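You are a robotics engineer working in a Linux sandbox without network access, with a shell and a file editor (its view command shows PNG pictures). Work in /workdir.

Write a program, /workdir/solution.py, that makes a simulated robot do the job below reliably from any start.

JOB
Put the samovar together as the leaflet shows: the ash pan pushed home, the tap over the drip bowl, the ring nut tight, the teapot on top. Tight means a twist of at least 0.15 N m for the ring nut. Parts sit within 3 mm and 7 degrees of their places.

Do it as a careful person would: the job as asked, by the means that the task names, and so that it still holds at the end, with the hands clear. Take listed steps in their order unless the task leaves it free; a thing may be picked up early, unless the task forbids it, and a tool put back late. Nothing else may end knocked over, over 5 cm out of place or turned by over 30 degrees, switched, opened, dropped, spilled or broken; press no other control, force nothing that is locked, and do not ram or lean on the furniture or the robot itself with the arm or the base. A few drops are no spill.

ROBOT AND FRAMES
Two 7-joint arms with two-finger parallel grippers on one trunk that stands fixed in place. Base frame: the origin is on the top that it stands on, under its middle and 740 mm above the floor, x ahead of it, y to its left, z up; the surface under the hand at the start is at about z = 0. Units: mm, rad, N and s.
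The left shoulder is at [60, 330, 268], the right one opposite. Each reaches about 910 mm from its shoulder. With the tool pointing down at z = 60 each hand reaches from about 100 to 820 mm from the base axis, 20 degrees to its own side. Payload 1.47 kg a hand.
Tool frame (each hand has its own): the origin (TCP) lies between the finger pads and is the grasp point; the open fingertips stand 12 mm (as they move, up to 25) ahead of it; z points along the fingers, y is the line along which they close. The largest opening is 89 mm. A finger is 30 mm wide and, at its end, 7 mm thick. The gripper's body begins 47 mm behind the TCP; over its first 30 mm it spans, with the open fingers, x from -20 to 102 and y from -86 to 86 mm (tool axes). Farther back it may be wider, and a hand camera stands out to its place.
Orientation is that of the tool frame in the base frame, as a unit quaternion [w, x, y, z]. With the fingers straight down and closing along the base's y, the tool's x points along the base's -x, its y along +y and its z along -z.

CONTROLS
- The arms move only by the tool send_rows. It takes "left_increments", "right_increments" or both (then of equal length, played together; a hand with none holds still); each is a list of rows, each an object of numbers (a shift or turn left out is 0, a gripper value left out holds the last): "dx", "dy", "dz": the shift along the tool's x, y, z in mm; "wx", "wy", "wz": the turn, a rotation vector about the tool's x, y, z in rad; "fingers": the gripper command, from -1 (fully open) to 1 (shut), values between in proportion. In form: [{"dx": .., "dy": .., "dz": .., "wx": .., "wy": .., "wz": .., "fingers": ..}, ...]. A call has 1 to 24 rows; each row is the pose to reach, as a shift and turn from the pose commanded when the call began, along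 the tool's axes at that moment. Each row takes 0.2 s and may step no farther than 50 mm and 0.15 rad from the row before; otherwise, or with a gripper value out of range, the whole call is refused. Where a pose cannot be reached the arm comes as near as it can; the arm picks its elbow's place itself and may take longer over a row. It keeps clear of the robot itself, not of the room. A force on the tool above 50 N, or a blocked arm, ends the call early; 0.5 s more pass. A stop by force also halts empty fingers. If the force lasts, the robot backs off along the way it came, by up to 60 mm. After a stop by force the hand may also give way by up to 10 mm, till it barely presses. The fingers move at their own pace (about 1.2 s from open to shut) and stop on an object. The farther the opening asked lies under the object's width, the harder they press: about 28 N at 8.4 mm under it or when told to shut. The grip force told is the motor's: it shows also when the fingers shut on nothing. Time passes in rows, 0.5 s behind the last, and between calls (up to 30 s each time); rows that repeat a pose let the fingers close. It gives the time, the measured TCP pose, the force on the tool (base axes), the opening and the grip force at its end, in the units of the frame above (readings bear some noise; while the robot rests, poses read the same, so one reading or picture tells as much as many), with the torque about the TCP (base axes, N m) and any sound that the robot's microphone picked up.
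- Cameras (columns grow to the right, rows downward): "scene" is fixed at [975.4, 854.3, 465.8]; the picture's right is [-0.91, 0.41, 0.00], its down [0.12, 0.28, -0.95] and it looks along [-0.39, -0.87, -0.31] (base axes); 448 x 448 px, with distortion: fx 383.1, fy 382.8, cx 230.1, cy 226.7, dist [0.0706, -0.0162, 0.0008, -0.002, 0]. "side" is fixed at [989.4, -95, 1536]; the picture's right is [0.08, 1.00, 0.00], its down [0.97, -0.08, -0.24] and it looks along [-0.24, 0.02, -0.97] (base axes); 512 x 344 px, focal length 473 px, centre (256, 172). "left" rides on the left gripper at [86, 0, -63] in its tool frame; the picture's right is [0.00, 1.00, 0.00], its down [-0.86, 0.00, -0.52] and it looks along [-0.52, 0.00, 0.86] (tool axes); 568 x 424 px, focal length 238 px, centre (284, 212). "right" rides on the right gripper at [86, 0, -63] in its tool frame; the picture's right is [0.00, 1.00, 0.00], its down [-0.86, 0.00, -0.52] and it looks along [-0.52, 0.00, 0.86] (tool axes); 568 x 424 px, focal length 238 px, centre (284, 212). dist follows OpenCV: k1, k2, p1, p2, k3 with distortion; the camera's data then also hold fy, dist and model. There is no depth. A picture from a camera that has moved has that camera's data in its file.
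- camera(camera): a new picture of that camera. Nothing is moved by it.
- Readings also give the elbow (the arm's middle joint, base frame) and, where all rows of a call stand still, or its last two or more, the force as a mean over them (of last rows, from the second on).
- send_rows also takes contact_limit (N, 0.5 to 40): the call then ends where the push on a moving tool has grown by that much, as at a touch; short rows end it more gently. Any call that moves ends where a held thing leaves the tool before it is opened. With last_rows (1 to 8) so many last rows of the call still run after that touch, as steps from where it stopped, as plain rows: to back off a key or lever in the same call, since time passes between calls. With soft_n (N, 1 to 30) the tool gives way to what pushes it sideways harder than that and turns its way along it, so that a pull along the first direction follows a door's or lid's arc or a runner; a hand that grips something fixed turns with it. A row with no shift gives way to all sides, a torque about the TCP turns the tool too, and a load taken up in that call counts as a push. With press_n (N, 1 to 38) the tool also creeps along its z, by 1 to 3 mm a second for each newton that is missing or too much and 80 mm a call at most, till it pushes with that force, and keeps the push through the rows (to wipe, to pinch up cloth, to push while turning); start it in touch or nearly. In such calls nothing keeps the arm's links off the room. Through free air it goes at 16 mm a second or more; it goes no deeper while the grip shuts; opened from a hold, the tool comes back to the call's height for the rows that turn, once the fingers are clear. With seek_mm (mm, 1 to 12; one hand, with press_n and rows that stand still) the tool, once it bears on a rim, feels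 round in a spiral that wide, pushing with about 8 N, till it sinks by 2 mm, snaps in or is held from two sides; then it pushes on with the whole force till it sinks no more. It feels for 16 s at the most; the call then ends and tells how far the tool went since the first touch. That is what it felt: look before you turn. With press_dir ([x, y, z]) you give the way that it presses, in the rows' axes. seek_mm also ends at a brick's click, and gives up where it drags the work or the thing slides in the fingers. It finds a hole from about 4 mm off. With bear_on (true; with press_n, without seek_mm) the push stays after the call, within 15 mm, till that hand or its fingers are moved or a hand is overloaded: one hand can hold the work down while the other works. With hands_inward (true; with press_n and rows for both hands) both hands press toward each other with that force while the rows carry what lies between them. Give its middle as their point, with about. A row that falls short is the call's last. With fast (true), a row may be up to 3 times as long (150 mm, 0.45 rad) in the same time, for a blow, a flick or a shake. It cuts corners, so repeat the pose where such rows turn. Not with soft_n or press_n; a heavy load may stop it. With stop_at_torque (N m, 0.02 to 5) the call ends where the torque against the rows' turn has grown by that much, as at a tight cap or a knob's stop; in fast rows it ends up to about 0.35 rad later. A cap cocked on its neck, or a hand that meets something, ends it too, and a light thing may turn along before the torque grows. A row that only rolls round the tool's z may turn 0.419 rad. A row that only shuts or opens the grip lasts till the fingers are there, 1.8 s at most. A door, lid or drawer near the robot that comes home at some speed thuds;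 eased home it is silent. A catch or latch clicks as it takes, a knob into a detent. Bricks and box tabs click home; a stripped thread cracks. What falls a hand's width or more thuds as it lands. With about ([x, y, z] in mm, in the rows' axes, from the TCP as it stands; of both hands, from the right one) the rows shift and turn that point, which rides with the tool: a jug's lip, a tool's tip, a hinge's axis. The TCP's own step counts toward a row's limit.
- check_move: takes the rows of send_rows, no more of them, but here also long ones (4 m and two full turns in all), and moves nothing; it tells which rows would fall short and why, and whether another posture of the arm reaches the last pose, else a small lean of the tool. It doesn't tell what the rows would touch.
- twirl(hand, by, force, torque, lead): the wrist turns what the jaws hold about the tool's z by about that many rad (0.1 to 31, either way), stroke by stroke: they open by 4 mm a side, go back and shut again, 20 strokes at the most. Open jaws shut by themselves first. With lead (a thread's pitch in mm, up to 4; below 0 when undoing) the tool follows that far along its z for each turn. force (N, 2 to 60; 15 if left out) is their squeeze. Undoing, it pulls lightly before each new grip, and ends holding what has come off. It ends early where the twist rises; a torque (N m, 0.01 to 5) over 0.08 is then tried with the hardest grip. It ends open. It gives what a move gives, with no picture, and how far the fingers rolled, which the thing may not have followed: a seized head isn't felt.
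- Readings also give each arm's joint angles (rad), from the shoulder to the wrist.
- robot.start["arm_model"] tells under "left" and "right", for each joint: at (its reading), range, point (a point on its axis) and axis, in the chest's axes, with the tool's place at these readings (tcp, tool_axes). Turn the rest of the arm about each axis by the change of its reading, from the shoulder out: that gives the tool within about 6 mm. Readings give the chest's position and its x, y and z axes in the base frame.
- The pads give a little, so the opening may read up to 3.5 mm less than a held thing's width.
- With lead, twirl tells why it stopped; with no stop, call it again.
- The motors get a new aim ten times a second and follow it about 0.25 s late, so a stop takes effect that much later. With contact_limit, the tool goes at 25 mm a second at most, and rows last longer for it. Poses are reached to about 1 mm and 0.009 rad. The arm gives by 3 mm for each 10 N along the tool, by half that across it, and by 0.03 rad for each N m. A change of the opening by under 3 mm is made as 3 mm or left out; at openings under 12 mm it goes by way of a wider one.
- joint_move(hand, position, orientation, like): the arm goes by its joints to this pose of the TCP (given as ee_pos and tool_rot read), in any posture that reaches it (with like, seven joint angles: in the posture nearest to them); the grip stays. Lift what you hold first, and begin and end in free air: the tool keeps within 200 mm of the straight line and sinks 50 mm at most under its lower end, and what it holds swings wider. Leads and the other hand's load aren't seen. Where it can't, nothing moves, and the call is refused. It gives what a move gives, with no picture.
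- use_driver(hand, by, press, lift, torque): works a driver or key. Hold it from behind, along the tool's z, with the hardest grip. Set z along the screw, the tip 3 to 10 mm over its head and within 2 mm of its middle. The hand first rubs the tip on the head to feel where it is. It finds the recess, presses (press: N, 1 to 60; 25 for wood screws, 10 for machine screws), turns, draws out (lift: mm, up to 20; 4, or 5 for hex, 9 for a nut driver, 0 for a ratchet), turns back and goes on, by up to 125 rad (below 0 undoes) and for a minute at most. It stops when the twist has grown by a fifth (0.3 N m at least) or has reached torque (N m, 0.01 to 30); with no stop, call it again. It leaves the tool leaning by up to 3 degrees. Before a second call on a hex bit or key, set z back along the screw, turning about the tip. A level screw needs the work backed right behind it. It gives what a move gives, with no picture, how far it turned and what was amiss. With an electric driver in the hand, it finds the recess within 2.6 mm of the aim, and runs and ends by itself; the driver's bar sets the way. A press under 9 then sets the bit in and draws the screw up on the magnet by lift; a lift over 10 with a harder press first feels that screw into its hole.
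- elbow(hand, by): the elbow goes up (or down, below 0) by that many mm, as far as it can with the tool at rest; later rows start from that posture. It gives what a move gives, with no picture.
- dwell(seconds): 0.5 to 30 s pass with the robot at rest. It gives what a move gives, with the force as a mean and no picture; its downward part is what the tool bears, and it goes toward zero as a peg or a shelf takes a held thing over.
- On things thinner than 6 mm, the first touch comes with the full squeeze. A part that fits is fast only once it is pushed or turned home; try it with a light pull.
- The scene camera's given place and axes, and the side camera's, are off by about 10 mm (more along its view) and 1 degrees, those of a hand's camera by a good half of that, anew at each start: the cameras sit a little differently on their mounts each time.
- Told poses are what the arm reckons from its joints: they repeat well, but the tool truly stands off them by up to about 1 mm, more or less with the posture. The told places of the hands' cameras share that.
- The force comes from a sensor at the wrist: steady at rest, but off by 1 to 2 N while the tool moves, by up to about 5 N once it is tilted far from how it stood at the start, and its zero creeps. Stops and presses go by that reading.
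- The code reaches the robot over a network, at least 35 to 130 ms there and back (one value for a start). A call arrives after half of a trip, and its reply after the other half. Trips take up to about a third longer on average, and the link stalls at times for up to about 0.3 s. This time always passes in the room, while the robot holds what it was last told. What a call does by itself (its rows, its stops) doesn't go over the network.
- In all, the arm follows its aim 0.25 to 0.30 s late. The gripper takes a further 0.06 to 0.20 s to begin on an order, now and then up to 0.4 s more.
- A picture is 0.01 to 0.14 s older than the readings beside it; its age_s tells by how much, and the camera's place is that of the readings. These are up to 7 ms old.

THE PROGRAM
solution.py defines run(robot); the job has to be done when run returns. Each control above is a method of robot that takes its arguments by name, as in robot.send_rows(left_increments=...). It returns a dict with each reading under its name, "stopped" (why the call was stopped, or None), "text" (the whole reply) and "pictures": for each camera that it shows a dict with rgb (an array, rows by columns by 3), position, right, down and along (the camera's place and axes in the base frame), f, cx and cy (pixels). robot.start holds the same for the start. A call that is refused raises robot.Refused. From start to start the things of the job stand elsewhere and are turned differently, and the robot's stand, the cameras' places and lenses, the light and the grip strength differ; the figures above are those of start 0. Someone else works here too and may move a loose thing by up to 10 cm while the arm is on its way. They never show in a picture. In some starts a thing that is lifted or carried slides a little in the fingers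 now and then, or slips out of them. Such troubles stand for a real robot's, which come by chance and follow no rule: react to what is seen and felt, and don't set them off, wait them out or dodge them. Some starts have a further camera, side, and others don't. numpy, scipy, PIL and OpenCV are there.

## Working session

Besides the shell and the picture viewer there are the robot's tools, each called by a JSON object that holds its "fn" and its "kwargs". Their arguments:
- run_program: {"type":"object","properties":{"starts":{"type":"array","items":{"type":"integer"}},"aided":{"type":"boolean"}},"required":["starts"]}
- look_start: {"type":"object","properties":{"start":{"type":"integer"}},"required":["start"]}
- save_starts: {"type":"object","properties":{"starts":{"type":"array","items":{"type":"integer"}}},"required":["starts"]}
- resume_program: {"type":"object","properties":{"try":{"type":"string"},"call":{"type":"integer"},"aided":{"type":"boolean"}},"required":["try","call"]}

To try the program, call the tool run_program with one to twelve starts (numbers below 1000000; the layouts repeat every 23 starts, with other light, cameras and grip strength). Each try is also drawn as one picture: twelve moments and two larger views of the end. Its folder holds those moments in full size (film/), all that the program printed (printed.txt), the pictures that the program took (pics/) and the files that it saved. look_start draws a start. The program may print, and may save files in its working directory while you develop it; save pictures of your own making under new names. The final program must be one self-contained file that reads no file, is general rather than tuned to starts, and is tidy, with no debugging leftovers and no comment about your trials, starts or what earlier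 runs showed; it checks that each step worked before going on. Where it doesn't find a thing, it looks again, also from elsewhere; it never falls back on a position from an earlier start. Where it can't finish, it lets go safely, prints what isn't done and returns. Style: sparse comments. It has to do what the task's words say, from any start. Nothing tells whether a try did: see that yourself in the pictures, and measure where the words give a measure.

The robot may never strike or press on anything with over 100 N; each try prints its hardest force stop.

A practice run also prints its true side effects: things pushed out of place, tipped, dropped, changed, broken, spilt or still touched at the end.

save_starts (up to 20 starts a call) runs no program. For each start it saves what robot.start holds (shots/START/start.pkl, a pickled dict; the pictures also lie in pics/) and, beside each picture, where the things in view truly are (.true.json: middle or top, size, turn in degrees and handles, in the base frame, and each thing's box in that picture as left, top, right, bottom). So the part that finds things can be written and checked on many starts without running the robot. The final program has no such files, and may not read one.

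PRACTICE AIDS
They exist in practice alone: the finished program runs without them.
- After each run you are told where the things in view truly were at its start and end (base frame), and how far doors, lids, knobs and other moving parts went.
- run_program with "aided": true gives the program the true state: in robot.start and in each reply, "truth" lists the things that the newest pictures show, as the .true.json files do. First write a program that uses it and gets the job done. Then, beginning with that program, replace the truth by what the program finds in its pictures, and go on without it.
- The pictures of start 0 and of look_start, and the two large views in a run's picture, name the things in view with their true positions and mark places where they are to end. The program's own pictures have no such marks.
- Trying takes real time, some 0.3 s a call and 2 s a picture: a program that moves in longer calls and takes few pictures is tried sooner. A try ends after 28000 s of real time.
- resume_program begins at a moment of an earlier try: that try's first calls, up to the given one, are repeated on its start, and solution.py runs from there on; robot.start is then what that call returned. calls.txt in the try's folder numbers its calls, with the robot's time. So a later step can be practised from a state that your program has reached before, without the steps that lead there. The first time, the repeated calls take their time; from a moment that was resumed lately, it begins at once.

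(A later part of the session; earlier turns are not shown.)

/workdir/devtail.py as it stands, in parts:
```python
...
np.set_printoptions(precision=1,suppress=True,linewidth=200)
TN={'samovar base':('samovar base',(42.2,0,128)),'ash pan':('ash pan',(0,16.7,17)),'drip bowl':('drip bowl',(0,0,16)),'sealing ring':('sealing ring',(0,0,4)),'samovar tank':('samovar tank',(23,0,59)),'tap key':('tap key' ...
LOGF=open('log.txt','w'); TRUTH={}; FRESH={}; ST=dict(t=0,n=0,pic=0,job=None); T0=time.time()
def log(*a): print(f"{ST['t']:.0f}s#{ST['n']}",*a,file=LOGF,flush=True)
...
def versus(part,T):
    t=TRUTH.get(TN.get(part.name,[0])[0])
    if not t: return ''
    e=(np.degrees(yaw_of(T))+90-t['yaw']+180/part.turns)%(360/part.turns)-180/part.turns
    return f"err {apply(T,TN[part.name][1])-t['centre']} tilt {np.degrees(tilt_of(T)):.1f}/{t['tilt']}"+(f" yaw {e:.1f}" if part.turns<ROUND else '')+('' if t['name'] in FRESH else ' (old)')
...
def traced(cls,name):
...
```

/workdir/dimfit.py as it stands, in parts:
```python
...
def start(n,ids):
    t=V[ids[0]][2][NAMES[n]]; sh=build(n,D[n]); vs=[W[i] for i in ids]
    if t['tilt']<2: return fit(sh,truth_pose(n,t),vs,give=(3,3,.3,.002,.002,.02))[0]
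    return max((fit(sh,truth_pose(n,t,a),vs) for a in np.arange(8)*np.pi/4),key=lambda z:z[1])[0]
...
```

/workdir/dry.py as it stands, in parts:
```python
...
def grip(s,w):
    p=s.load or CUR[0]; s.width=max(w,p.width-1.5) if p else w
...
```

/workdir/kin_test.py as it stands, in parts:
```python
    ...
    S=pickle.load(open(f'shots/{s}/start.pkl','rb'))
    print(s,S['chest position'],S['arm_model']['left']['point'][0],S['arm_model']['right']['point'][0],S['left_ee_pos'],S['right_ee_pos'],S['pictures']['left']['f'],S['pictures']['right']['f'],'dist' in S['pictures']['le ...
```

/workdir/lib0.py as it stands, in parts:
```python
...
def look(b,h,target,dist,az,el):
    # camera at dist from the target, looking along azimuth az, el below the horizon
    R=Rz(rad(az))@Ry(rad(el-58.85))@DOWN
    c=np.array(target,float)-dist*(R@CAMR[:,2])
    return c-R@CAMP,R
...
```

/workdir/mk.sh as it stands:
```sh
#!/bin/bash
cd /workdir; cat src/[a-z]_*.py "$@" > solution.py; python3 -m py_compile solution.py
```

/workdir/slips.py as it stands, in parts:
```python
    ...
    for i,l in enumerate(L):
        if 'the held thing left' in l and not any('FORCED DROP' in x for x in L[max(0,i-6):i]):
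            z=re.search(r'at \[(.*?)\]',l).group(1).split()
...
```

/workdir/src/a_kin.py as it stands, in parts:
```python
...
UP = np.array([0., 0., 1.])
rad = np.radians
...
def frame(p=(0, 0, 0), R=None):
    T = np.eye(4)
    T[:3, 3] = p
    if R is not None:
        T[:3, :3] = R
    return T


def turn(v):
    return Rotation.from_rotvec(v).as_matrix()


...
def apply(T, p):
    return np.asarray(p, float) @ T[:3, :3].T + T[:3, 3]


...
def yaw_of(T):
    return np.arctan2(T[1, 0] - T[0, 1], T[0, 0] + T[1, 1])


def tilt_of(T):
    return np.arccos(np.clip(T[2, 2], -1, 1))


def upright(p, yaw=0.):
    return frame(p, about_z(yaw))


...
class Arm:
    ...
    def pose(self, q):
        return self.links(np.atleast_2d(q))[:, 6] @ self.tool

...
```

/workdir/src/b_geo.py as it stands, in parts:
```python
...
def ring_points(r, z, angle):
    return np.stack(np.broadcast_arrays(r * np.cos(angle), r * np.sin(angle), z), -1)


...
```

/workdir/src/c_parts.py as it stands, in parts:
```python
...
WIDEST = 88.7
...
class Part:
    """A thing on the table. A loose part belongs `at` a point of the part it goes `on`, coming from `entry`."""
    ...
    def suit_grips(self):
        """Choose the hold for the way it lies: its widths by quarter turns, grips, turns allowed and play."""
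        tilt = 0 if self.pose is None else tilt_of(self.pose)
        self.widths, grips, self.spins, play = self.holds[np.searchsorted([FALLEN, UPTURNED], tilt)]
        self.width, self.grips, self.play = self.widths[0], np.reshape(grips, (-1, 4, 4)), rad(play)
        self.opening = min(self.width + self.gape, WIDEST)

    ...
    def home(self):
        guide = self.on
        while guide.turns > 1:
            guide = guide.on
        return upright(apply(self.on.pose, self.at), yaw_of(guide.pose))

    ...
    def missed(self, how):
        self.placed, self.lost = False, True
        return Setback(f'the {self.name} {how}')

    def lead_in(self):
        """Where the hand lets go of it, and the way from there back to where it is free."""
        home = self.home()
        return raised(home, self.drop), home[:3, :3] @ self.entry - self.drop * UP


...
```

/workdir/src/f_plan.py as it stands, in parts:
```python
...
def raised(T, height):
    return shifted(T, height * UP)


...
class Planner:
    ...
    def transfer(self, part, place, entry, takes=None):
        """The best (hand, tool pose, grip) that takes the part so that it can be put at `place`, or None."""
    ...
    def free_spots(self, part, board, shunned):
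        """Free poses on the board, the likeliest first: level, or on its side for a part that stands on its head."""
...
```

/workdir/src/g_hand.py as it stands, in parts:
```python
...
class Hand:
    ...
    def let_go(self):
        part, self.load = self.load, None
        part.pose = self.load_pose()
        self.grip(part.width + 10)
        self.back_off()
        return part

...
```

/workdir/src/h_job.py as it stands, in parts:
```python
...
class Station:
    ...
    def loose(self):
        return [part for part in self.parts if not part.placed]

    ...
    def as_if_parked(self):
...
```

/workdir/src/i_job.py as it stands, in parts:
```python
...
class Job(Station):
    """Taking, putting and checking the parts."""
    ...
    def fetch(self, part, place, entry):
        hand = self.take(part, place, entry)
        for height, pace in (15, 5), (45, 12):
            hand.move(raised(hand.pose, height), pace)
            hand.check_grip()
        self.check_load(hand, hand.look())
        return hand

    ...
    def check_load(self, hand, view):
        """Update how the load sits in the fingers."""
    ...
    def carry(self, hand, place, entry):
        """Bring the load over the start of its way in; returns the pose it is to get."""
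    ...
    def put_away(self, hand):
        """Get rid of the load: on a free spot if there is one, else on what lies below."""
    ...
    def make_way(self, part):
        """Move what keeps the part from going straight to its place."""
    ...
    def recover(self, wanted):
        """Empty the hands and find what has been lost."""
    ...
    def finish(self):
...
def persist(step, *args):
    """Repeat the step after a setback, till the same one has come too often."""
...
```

View /workdir/v/a.png

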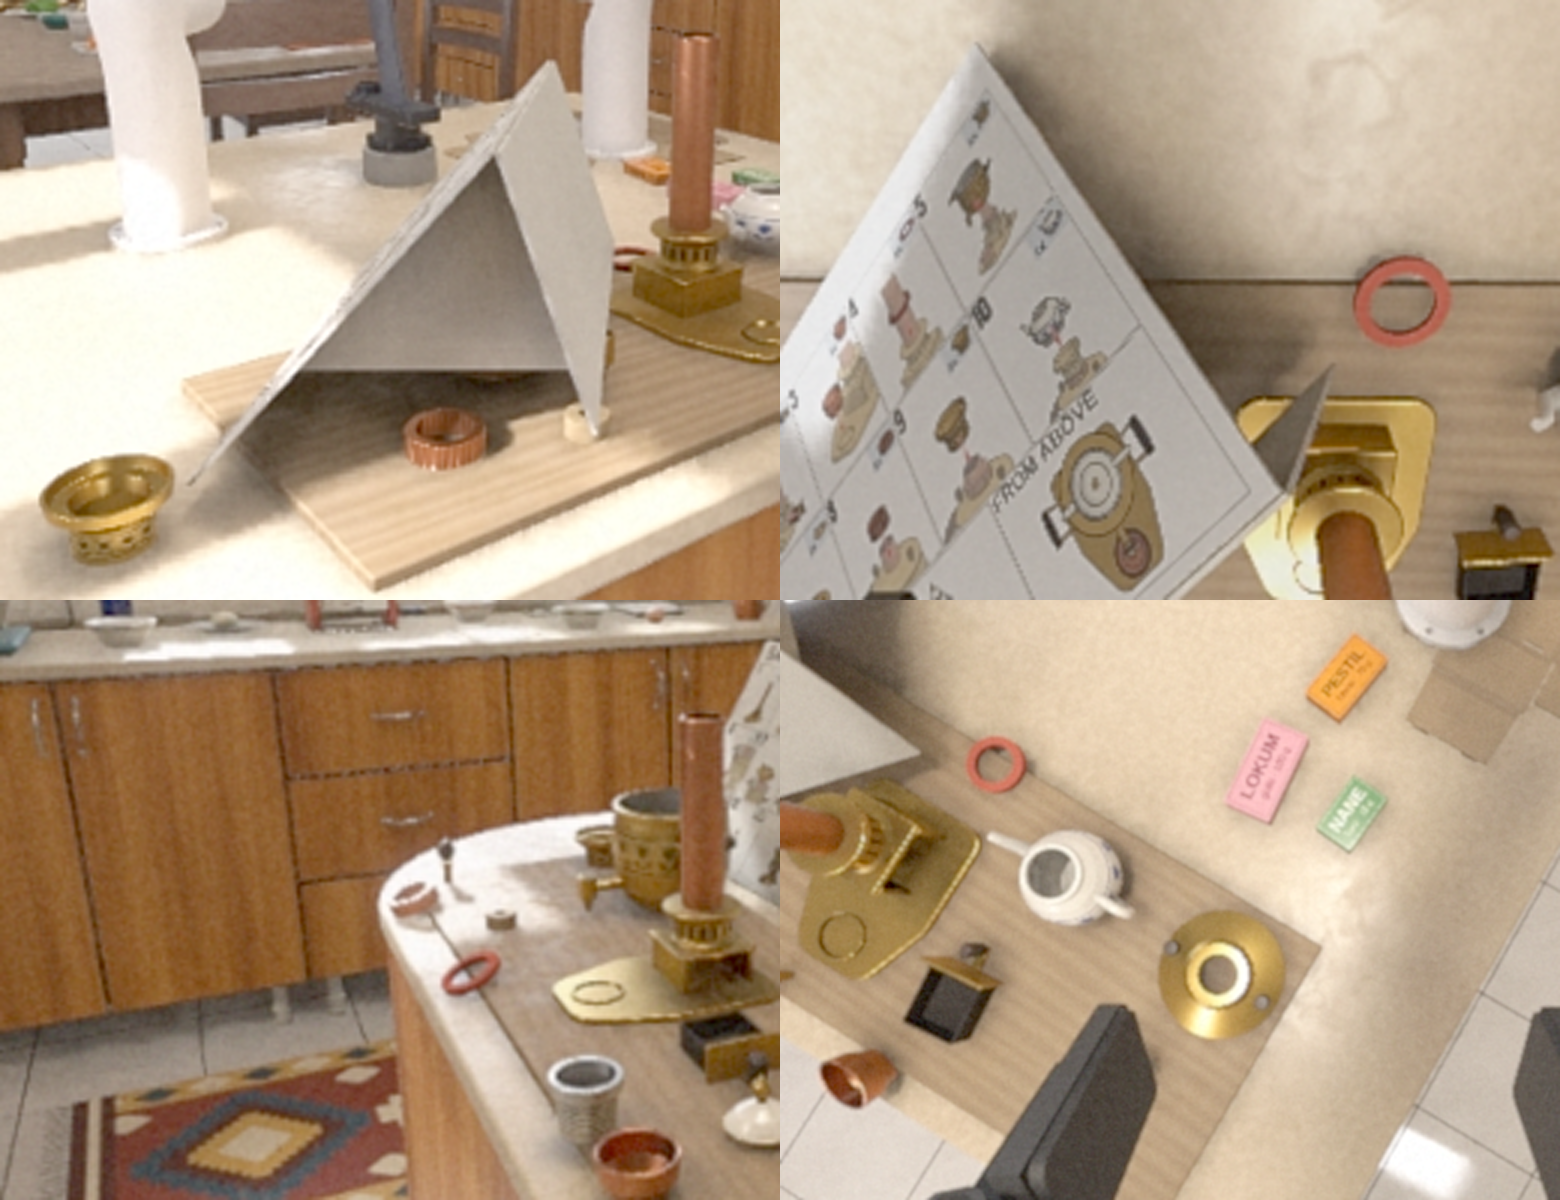

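```bash
cd /workdir; export OMP_NUM_THREADS=1 OPENBLAS_NUM_THREADS=1; cat > devtumble.py <<'E'


# ---- development only: practise finding and righting fallen parts
TRIES=2
def _home(s):
    b=ST['job'].base
    return upright(apply(b.pose if s.on is b else s.on.home(),s.at),yaw_of(b.pose))
Part.home=_home
def _tumble(job,part,rng):
    job.recover(part); part.suit_grips()
    with job.as_if_parked():
        takes=[job.plan.takes(h,part) for h in job.hands]; found=None
        spots=list(islice(job.plan.free_spots(part,job.board,job.base.pose[:3,3]),12))
        spots.sort(key=lambda T:abs(T[0,3]-job.board.pose[0,3]+40)//60)
        for tilt in ((110,100,85,70) if part is not job.tank else (70,55)):
            for spot in spots[:4]:
                for a in rng.permutation(6):
                    c=apply(spot,part.shape.centre); T=raised(frame(c,turn(ring_points(rad(tilt),0,a*1.05)))@frame(-c)@spot,DROP.get(part.name,130))
                    if not found and job.plan.transfer(part,T,0*UP,takes): found=T
    if found is None: log('NO DROP',part.name); return
    hand=job.fetch(part,found,0*UP); job.carry(hand,found,0*UP); log('FORCED DROP',part.name,round(np.degrees(tilt_of(found))))
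    w=hand.width; hand.grip(min(w+14,WIDEST)); raise hand.let_go().missed('was dropped')
def _rescue(job,part):
    job.recover(part)
    for other in job.loose(): other.suit_grips()
    job.make_way(part)
    if tilt_of(part.pose)>.3:
        hand=job.fetch(part,*part.lead_in()); job.carry(hand,*part.lead_in()); job.check_load(hand,hand.look()); log('HELD OK',part.name); job.put_away(hand)
DROP={'tank lid':90,'samovar tank':70,'small teapot':220,'teapot':220,'teapot lid':200}
traced(sys_:=type('X',(),{'f':staticmethod(lambda *a:0)}),'f')
def _run(robot):
    job=Job(robot); persist(job.survey); rng=np.random.default_rng(int(abs(robot.start['left_ee_pos'][0])*10))
    by={p.name:p for p in job.parts}
    for name in ['tank lid','infuser','crown','drip bowl','teapot lid','samovar tank','ash pan','teapot']:
        part=by[name]
        try:
            try: _tumble(job,part,rng)
            except Setback as e: log('tumble:',e)
            def step():
                try: _rescue(job,part)
                except Setback as e: log('SETBACK rescue',e); raise
            persist(step); log('RESULT ok',name,versus(part,part.pose))
        except Setback as e:
            log('RESULT FAIL',name,e,TRUTH.get(TN[name][0]))
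            for h in job.hands:
                if h.load: job.put_away(h)
            part.lost=False
    job.finish()
E
sed -i '/^traced(sys_/d' devtumble.py; ./mk.sh devtail.py devtumble.py
```

```text
(no output)
```

{"fn": "run_program", "kwargs": {"starts": [7016,7018,7019,7022], "aided": true}}

```text
start 7016: the program ran to its end; ended at 56 s after 39 calls; force stops 0; side effects: none; picture: runs/024_start7016/film.png
truly, at the start (base frame, mm): samovar base middle [592.0, -125.0, 140.0], turned 90.0 degrees; ash pan middle [727.0, 178.0, 29.0], turned -56.0 degrees; drip bowl middle [757.0, -174.0, 24.0], turned -94.0 degrees; sealing ring middle [690.0, -260.0, 16.0], turned 90.0 degrees; samovar tank middle [513.0, -340.0, 71.0], turned 90.0 degrees; tap key middle [662.0, -328.0, 38.0], turned 8.0 degrees; tank lid middle [453.0, 240.0, 27.0], turned -147.0 degrees; samovar crown middle [488.0, -528.0, 32.0], turned 24.0 degrees; small teapot middle [429.0, -27.0, 45.0], turned -93.0 degrees; tea infuser middle [580.0, 34.0, 35.0], turned 3.0 degrees; teapot lid middle [661.0, 1.0, 34.0], turned -17.0 degrees; ring nut middle [663.0, -490.0, 21.0], turned -52.0 degrees; turkish delight box middle [286.0, 160.0, 11.0], turned -174.0 degrees; dried mint box middle [280.0, 260.0, 9.0], turned 175.0 degrees; fruit leather pack middle [155.0, 180.0, 9.0], turned 172.0 degrees; samovar leaflet middle [259.0, -346.0, 133.0], turned 85.0 degrees
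truly, at the end (base frame, mm): samovar base middle [592.0, -125.0, 140.0], turned 90.0 degrees; ash pan middle [727.0, 178.0, 29.0], turned -56.0 degrees; drip bowl middle [757.0, -174.0, 24.0], turned -94.0 degrees; sealing ring middle [690.0, -260.0, 16.0], turned 90.0 degrees; samovar tank middle [513.0, -340.0, 71.0], turned 90.0 degrees; tap key middle [662.0, -328.0, 38.0], turned 8.0 degrees; tank lid middle [453.0, 240.0, 27.0], turned -147.0 degrees; samovar crown middle [488.0, -528.0, 32.0], turned 24.0 degrees; small teapot middle [429.0, -27.0, 45.0], turned -93.0 degrees; tea infuser middle [580.0, 34.0, 35.0], turned 3.0 degrees; teapot lid middle [661.0, 1.0, 34.0], turned -17.0 degrees; ring nut middle [663.0, -490.0, 21.0], turned -52.0 degrees; samovar leaflet middle [259.0, -346.0, 133.0], turned 85.0 degrees; samovar board middle [580.0, -125.0, 14.0], turned 90.0 degrees
py", line 2244, in run
    try: _run(robot)
         ~~~~^^^^^^^
  File "solution.py", line 2282, in _run
    try: _tumble(job,part,rng)
         ~~~~~~~^^^^^^^^^^^^^^
  File "solution.py", line 2265, in _tumble
    if not found and job.plan.transfer(part,T,0*UP,takes): found=T
           ^^^^^
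ValueError: The truth value of an array with more than one element is ambiguous. Use a.any() or a.all()

start 7018: the program ran to its end; ended at 52 s after 39 calls; force stops 0; side effects: none; picture: runs/024_start7018/film.png
truly, at the start (base frame, mm): samovar base middle [594.0, -135.0, 140.0], turned 90.0 degrees; ash pan middle [605.0, 6.0, 29.0], turned 104.0 degrees; drip bowl middle [738.0, 43.0, 28.0], turned 66.0 degrees; sealing ring middle [671.0, -268.0, 16.0], turned 11.0 degrees; samovar tank middle [514.0, -350.0, 71.0], turned 90.0 degrees; tap key middle [726.0, -115.0, 38.0], turned -66.0 degrees; tank lid middle [489.0, 268.0, 27.0], turned 69.0 degrees; samovar crown middle [535.0, -603.0, 20.0], turned -71.0 degrees; small teapot middle [482.0, 51.0, 45.0], turned 90.0 degrees; tea infuser middle [653.0, 202.0, 35.0], turned 6.0 degrees; teapot lid middle [762.0, 207.0, 28.0], turned 161.0 degrees; ring nut middle [741.0, -421.0, 21.0], turned 66.0 degrees; samovar leaflet middle [255.0, -368.0, 133.0], turned 95.0 degrees; turkish delight box middle [286.0, 160.0, 11.0], turned -174.0 degrees; dried mint box middle [280.0, 260.0, 9.0], turned 175.0 degrees; samovar board middle [582.0, -135.0, 14.0], turned 90.0 degrees
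truly, at the end (base frame, mm): samovar base middle [594.0, -135.0, 140.0], turned 90.0 degrees; ash pan middle [605.0, 6.0, 29.0], turned 104.0 degrees; drip bowl middle [738.0, 43.0, 28.0], turned 66.0 degrees; sealing ring middle [671.0, -268.0, 16.0], turned 11.0 degrees; samovar tank middle [514.0, -350.0, 71.0], turned 90.0 degrees; tap key middle [726.0, -115.0, 38.0], turned -66.0 degrees; tank lid middle [489.0, 268.0, 27.0], turned 69.0 degrees; samovar crown middle [535.0, -603.0, 20.0], turned -71.0 degrees; small teapot middle [482.0, 51.0, 45.0], turned 90.0 degrees; tea infuser middle [653.0, 202.0, 35.0], turned 6.0 degrees; teapot lid middle [762.0, 207.0, 28.0], turned 161.0 degrees; ring nut middle [741.0, -421.0, 21.0], turned 66.0 degrees; samovar leaflet middle [255.0, -368.0, 133.0], turned 95.0 degrees; samovar board middle [582.0, -135.0, 14.0], turned 90.0 degrees
py", line 2244, in run
    try: _run(robot)
         ~~~~^^^^^^^
  File "solution.py", line 2282, in _run
    try: _tumble(job,part,rng)
         ~~~~~~~^^^^^^^^^^^^^^
  File "solution.py", line 2265, in _tumble
    if not found and job.plan.transfer(part,T,0*UP,takes): found=T
           ^^^^^
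ValueError: The truth value of an array with more than one element is ambiguous. Use a.any() or a.all()

start 7019: the program ran to its end; ended at 54 s after 39 calls; force stops 0; side effects: none; picture: runs/024_start7019/film.png
truly, at the start (base frame, mm): samovar base middle [543.0, -75.0, 140.0], turned 90.0 degrees; ash pan middle [535.0, 139.0, 29.0], turned -89.0 degrees; drip bowl middle [376.0, -15.0, 28.0], turned 86.0 degrees; sealing ring middle [681.0, -307.0, 16.0], turned 29.0 degrees; samovar tank middle [463.0, -290.0, 71.0], turned 90.0 degrees; tap key middle [688.0, -36.0, 38.0], turned -59.0 degrees; tank lid middle [416.0, 309.0, 27.0], turned -33.0 degrees; samovar crown middle [459.0, -503.0, 32.0], turned 62.0 degrees; small teapot middle [430.0, 111.0, 45.0], turned 90.0 degrees; tea infuser middle [602.0, 312.0, 35.0], turned 163.0 degrees; teapot lid middle [686.0, 176.0, 34.0], turned 117.0 degrees; ring nut middle [647.0, -423.0, 21.0], turned 168.0 degrees; samovar leaflet middle [235.0, -322.0, 133.0], turned 87.0 degrees; samovar board middle [530.0, -75.0, 14.0], turned 90.0 degrees; turkish delight box middle [236.0, 210.0, 11.0], turned -174.0 degrees; dried mint box middle [230.0, 310.0, 9.0], turned 175.0 degrees
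truly, at the end (base frame, mm): samovar base middle [543.0, -75.0, 140.0], turned 90.0 degrees; ash pan middle [535.0, 139.0, 29.0], turned -89.0 degrees; drip bowl middle [376.0, -15.0, 28.0], turned 86.0 degrees; sealing ring middle [681.0, -307.0, 16.0], turned 29.0 degrees; samovar tank middle [463.0, -290.0, 71.0], turned 90.0 degrees; tap key middle [688.0, -36.0, 38.0], turned -59.0 degrees; tank lid middle [416.0, 309.0, 27.0], turned -33.0 degrees; samovar crown middle [459.0, -503.0, 32.0], turned 62.0 degrees; small teapot middle [430.0, 111.0, 45.0], turned 90.0 degrees; tea infuser middle [602.0, 312.0, 35.0], turned 163.0 degrees; teapot lid middle [686.0, 176.0, 34.0], turned 117.0 degrees; ring nut middle [647.0, -423.0, 21.0], turned 168.0 degrees; samovar leaflet middle [235.0, -322.0, 133.0], turned 87.0 degrees; samovar board middle [530.0, -75.0, 14.0], turned 90.0 degrees
truly, parts that move: big cooker oven dial turns from 0 (shut) to 260 (open) degrees: 0 at the start, 0 to 0 on the way, 0 at the end
py", line 2244, in run
    try: _run(robot)
         ~~~~^^^^^^^
  File "solution.py", line 2282, in _run
    try: _tumble(job,part,rng)
         ~~~~~~~^^^^^^^^^^^^^^
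  File "solution.py", line 2265, in _tumble
    if not found and job.plan.transfer(part,T,0*UP,takes): found=T
           ^^^^^
ValueError: The truth value of an array with more than one element is ambiguous. Use a.any() or a.all()

start 7022: the program ran to its end; ended at 52 s after 39 calls; force stops 0; side effects: none; picture: runs/024_start7022/film.png
truly, at the start (base frame, mm): samovar base middle [592.0, -125.0, 140.0], turned 90.0 degrees; ash pan middle [595.0, 36.0, 29.0], turned 90.0 degrees; drip bowl middle [755.0, 28.0, 24.0], turned -117.0 degrees; sealing ring middle [749.0, -219.0, 15.0], turned 51.0 degrees; samovar tank middle [513.0, -340.0, 71.0], turned 90.0 degrees; tap key middle [468.0, -188.0, 38.0], turned -144.0 degrees; tank lid middle [546.0, 274.0, 27.0], turned -159.0 degrees; samovar crown middle [479.0, -527.0, 32.0], turned 30.0 degrees; small teapot middle [480.0, 61.0, 45.0], turned 90.0 degrees; tea infuser middle [707.0, 135.0, 35.0], turned 18.0 degrees; teapot lid middle [676.0, 292.0, 34.0], turned -163.0 degrees; ring nut middle [686.0, -469.0, 21.0], turned 176.0 degrees; samovar leaflet middle [253.0, -379.0, 133.0], turned 80.0 degrees; turkish delight box middle [286.0, 160.0, 11.0], turned -174.0 degrees; dried mint box middle [280.0, 260.0, 9.0], turned 175.0 degrees; samovar board middle [580.0, -125.0, 14.0], turned 90.0 degrees
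truly, at the end (base frame, mm): samovar base middle [592.0, -125.0, 140.0], turned 90.0 degrees; ash pan middle [595.0, 36.0, 29.0], turned 90.0 degrees; drip bowl middle [755.0, 28.0, 24.0], turned -117.0 degrees; sealing ring middle [749.0, -219.0, 15.0], turned 51.0 degrees; samovar tank middle [513.0, -340.0, 71.0], turned 90.0 degrees; tap key middle [468.0, -188.0, 38.0], turned -144.0 degrees; tank lid middle [546.0, 274.0, 27.0], turned -159.0 degrees; samovar crown middle [479.0, -527.0, 32.0], turned 30.0 degrees; small teapot middle [480.0, 61.0, 45.0], turned 90.0 degrees; tea infuser middle [707.0, 135.0, 35.0], turned 18.0 degrees; teapot lid middle [676.0, 292.0, 34.0], turned -163.0 degrees; ring nut middle [686.0, -469.0, 21.0], turned 176.0 degrees; samovar leaflet middle [253.0, -379.0, 133.0], turned 80.0 degrees; samovar board middle [580.0, -125.0, 14.0], turned 90.0 degrees
py", line 2244, in run
    try: _run(robot)
         ~~~~^^^^^^^
  File "solution.py", line 2282, in _run
    try: _tumble(job,part,rng)
         ~~~~~~~^^^^^^^^^^^^^^
  File "solution.py", line 2265, in _tumble
    if not found and job.plan.transfer(part,T,0*UP,takes): found=T
           ^^^^^
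ValueError: The truth value of an array with more than one element is ambiguous. Use a.any() or a.all()
```

```bash
cd /workdir; ls; cat mk.sh; wc -l src/*; cat devtumble.py
```

```text
__pycache__
ba2.py
ba_mounts.pkl
ba_test.py
bm.pkl
bm.py
bm0.py
cal.py
cm.py
cm2.py
d4
d5
dbg.py
dbg2.py
dbg3.py
dev.py
devdrop.py
devres.py
devsq.py
devtail.py
devtumble.py
dimfit.py
dplot.py
dr.py
dry.py
e1.py
e2.py
e3.py
ed.py
fing.pkl
fing_fit.py
fl.py
fs.py
idx.pkl
idx.py
ja.py
kh.py
kin_test.py
lg.sh
lib0.py
log.txt
meas.py
mk.sh
mont.py
mt.py
mv.py
o1.txt
o2.txt
offl.py
pics
plan_test.py
pres.py
runs
shapes0.py
shots
show2.py
sl.py
slips.py
sm.py
solution.py
src
src_v1
start0
t.py
t1.py
t2.py
t3.py
tp.py
tr.py
truth_all.txt
ts.py
v
vw.py
zoom.py
#!/bin/bash
cd /workdir; cat src/[a-z]_*.py "$@" > solution.py; python3 -m py_compile solution.py
   164 src/a_kin.py
   192 src/b_geo.py
   256 src/c_parts.py
   135 src/d_see.py
   207 src/e_find.py
   262 src/f_plan.py
   222 src/g_hand.py
   222 src/h_job.py
   478 src/i_job.py
  2138 total


# ---- development only: practise finding and righting fallen parts
TRIES=2
def _home(s):
    b=ST['job'].base
    return upright(apply(b.pose if s.on is b else s.on.home(),s.at),yaw_of(b.pose))
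Part.home=_home
def _tumble(job,part,rng):
    job.recover(part); part.suit_grips()
    with job.as_if_parked():
        takes=[job.plan.takes(h,part) for h in job.hands]; found=None
        spots=list(islice(job.plan.free_spots(part,job.board,job.base.pose[:3,3]),12))
        spots.sort(key=lambda T:abs(T[0,3]-job.board.pose[0,3]+40)//60)
        for tilt in ((110,100,85,70) if part is not job.tank else (70,55)):
            for spot in spots[:4]:
                for a in rng.permutation(6):
                    c=apply(spot,part.shape.centre); T=raised(frame(c,turn(ring_points(rad(tilt),0,a*1.05)))@frame(-c)@spot,DROP.get(part.name,130))
                    if not found and job.plan.transfer(part,T,0*UP,takes): found=T
    if found is None: log('NO DROP',part.name); return
    hand=job.fetch(part,found,0*UP); job.carry(hand,found,0*UP); log('FORCED DROP',part.name,round(np.degrees(tilt_of(found))))
    w=hand.width; hand.grip(min(w+14,WIDEST)); raise hand.let_go().missed('was dropped')
def _rescue(job,part):
    job.recover(part)
    for other in job.loose(): other.suit_grips()
    job.make_way(part)
    if tilt_of(part.pose)>.3:
        hand=job.fetch(part,*part.lead_in()); job.carry(hand,*part.lead_in()); job.check_load(hand,hand.look()); log('HELD OK',part.name); job.put_away(hand)
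DROP={'tank lid':90,'samovar tank':70,'small teapot':220,'teapot':220,'teapot lid':200}
def _run(robot):
    job=Job(robot); persist(job.survey); rng=np.random.default_rng(int(abs(robot.start['left_ee_pos'][0])*10))
    by={p.name:p for p in job.parts}
    for name in ['tank lid','infuser','crown','drip bowl','teapot lid','samovar tank','ash pan','teapot']:
        part=by[name]
        try:
            try: _tumble(job,part,rng)
            except Setback as e: log('tumble:',e)
            def step():
                try: _rescue(job,part)
                except Setback as e: log('SETBACK rescue',e); raise
            persist(step); log('RESULT ok',name,versus(part,part.pose))
        except Setback as e:
            log('RESULT FAIL',name,e,TRUTH.get(TN[name][0]))
            for h in job.hands:
                if h.load: job.put_away(h)
            part.lost=False
    job.finish()
```

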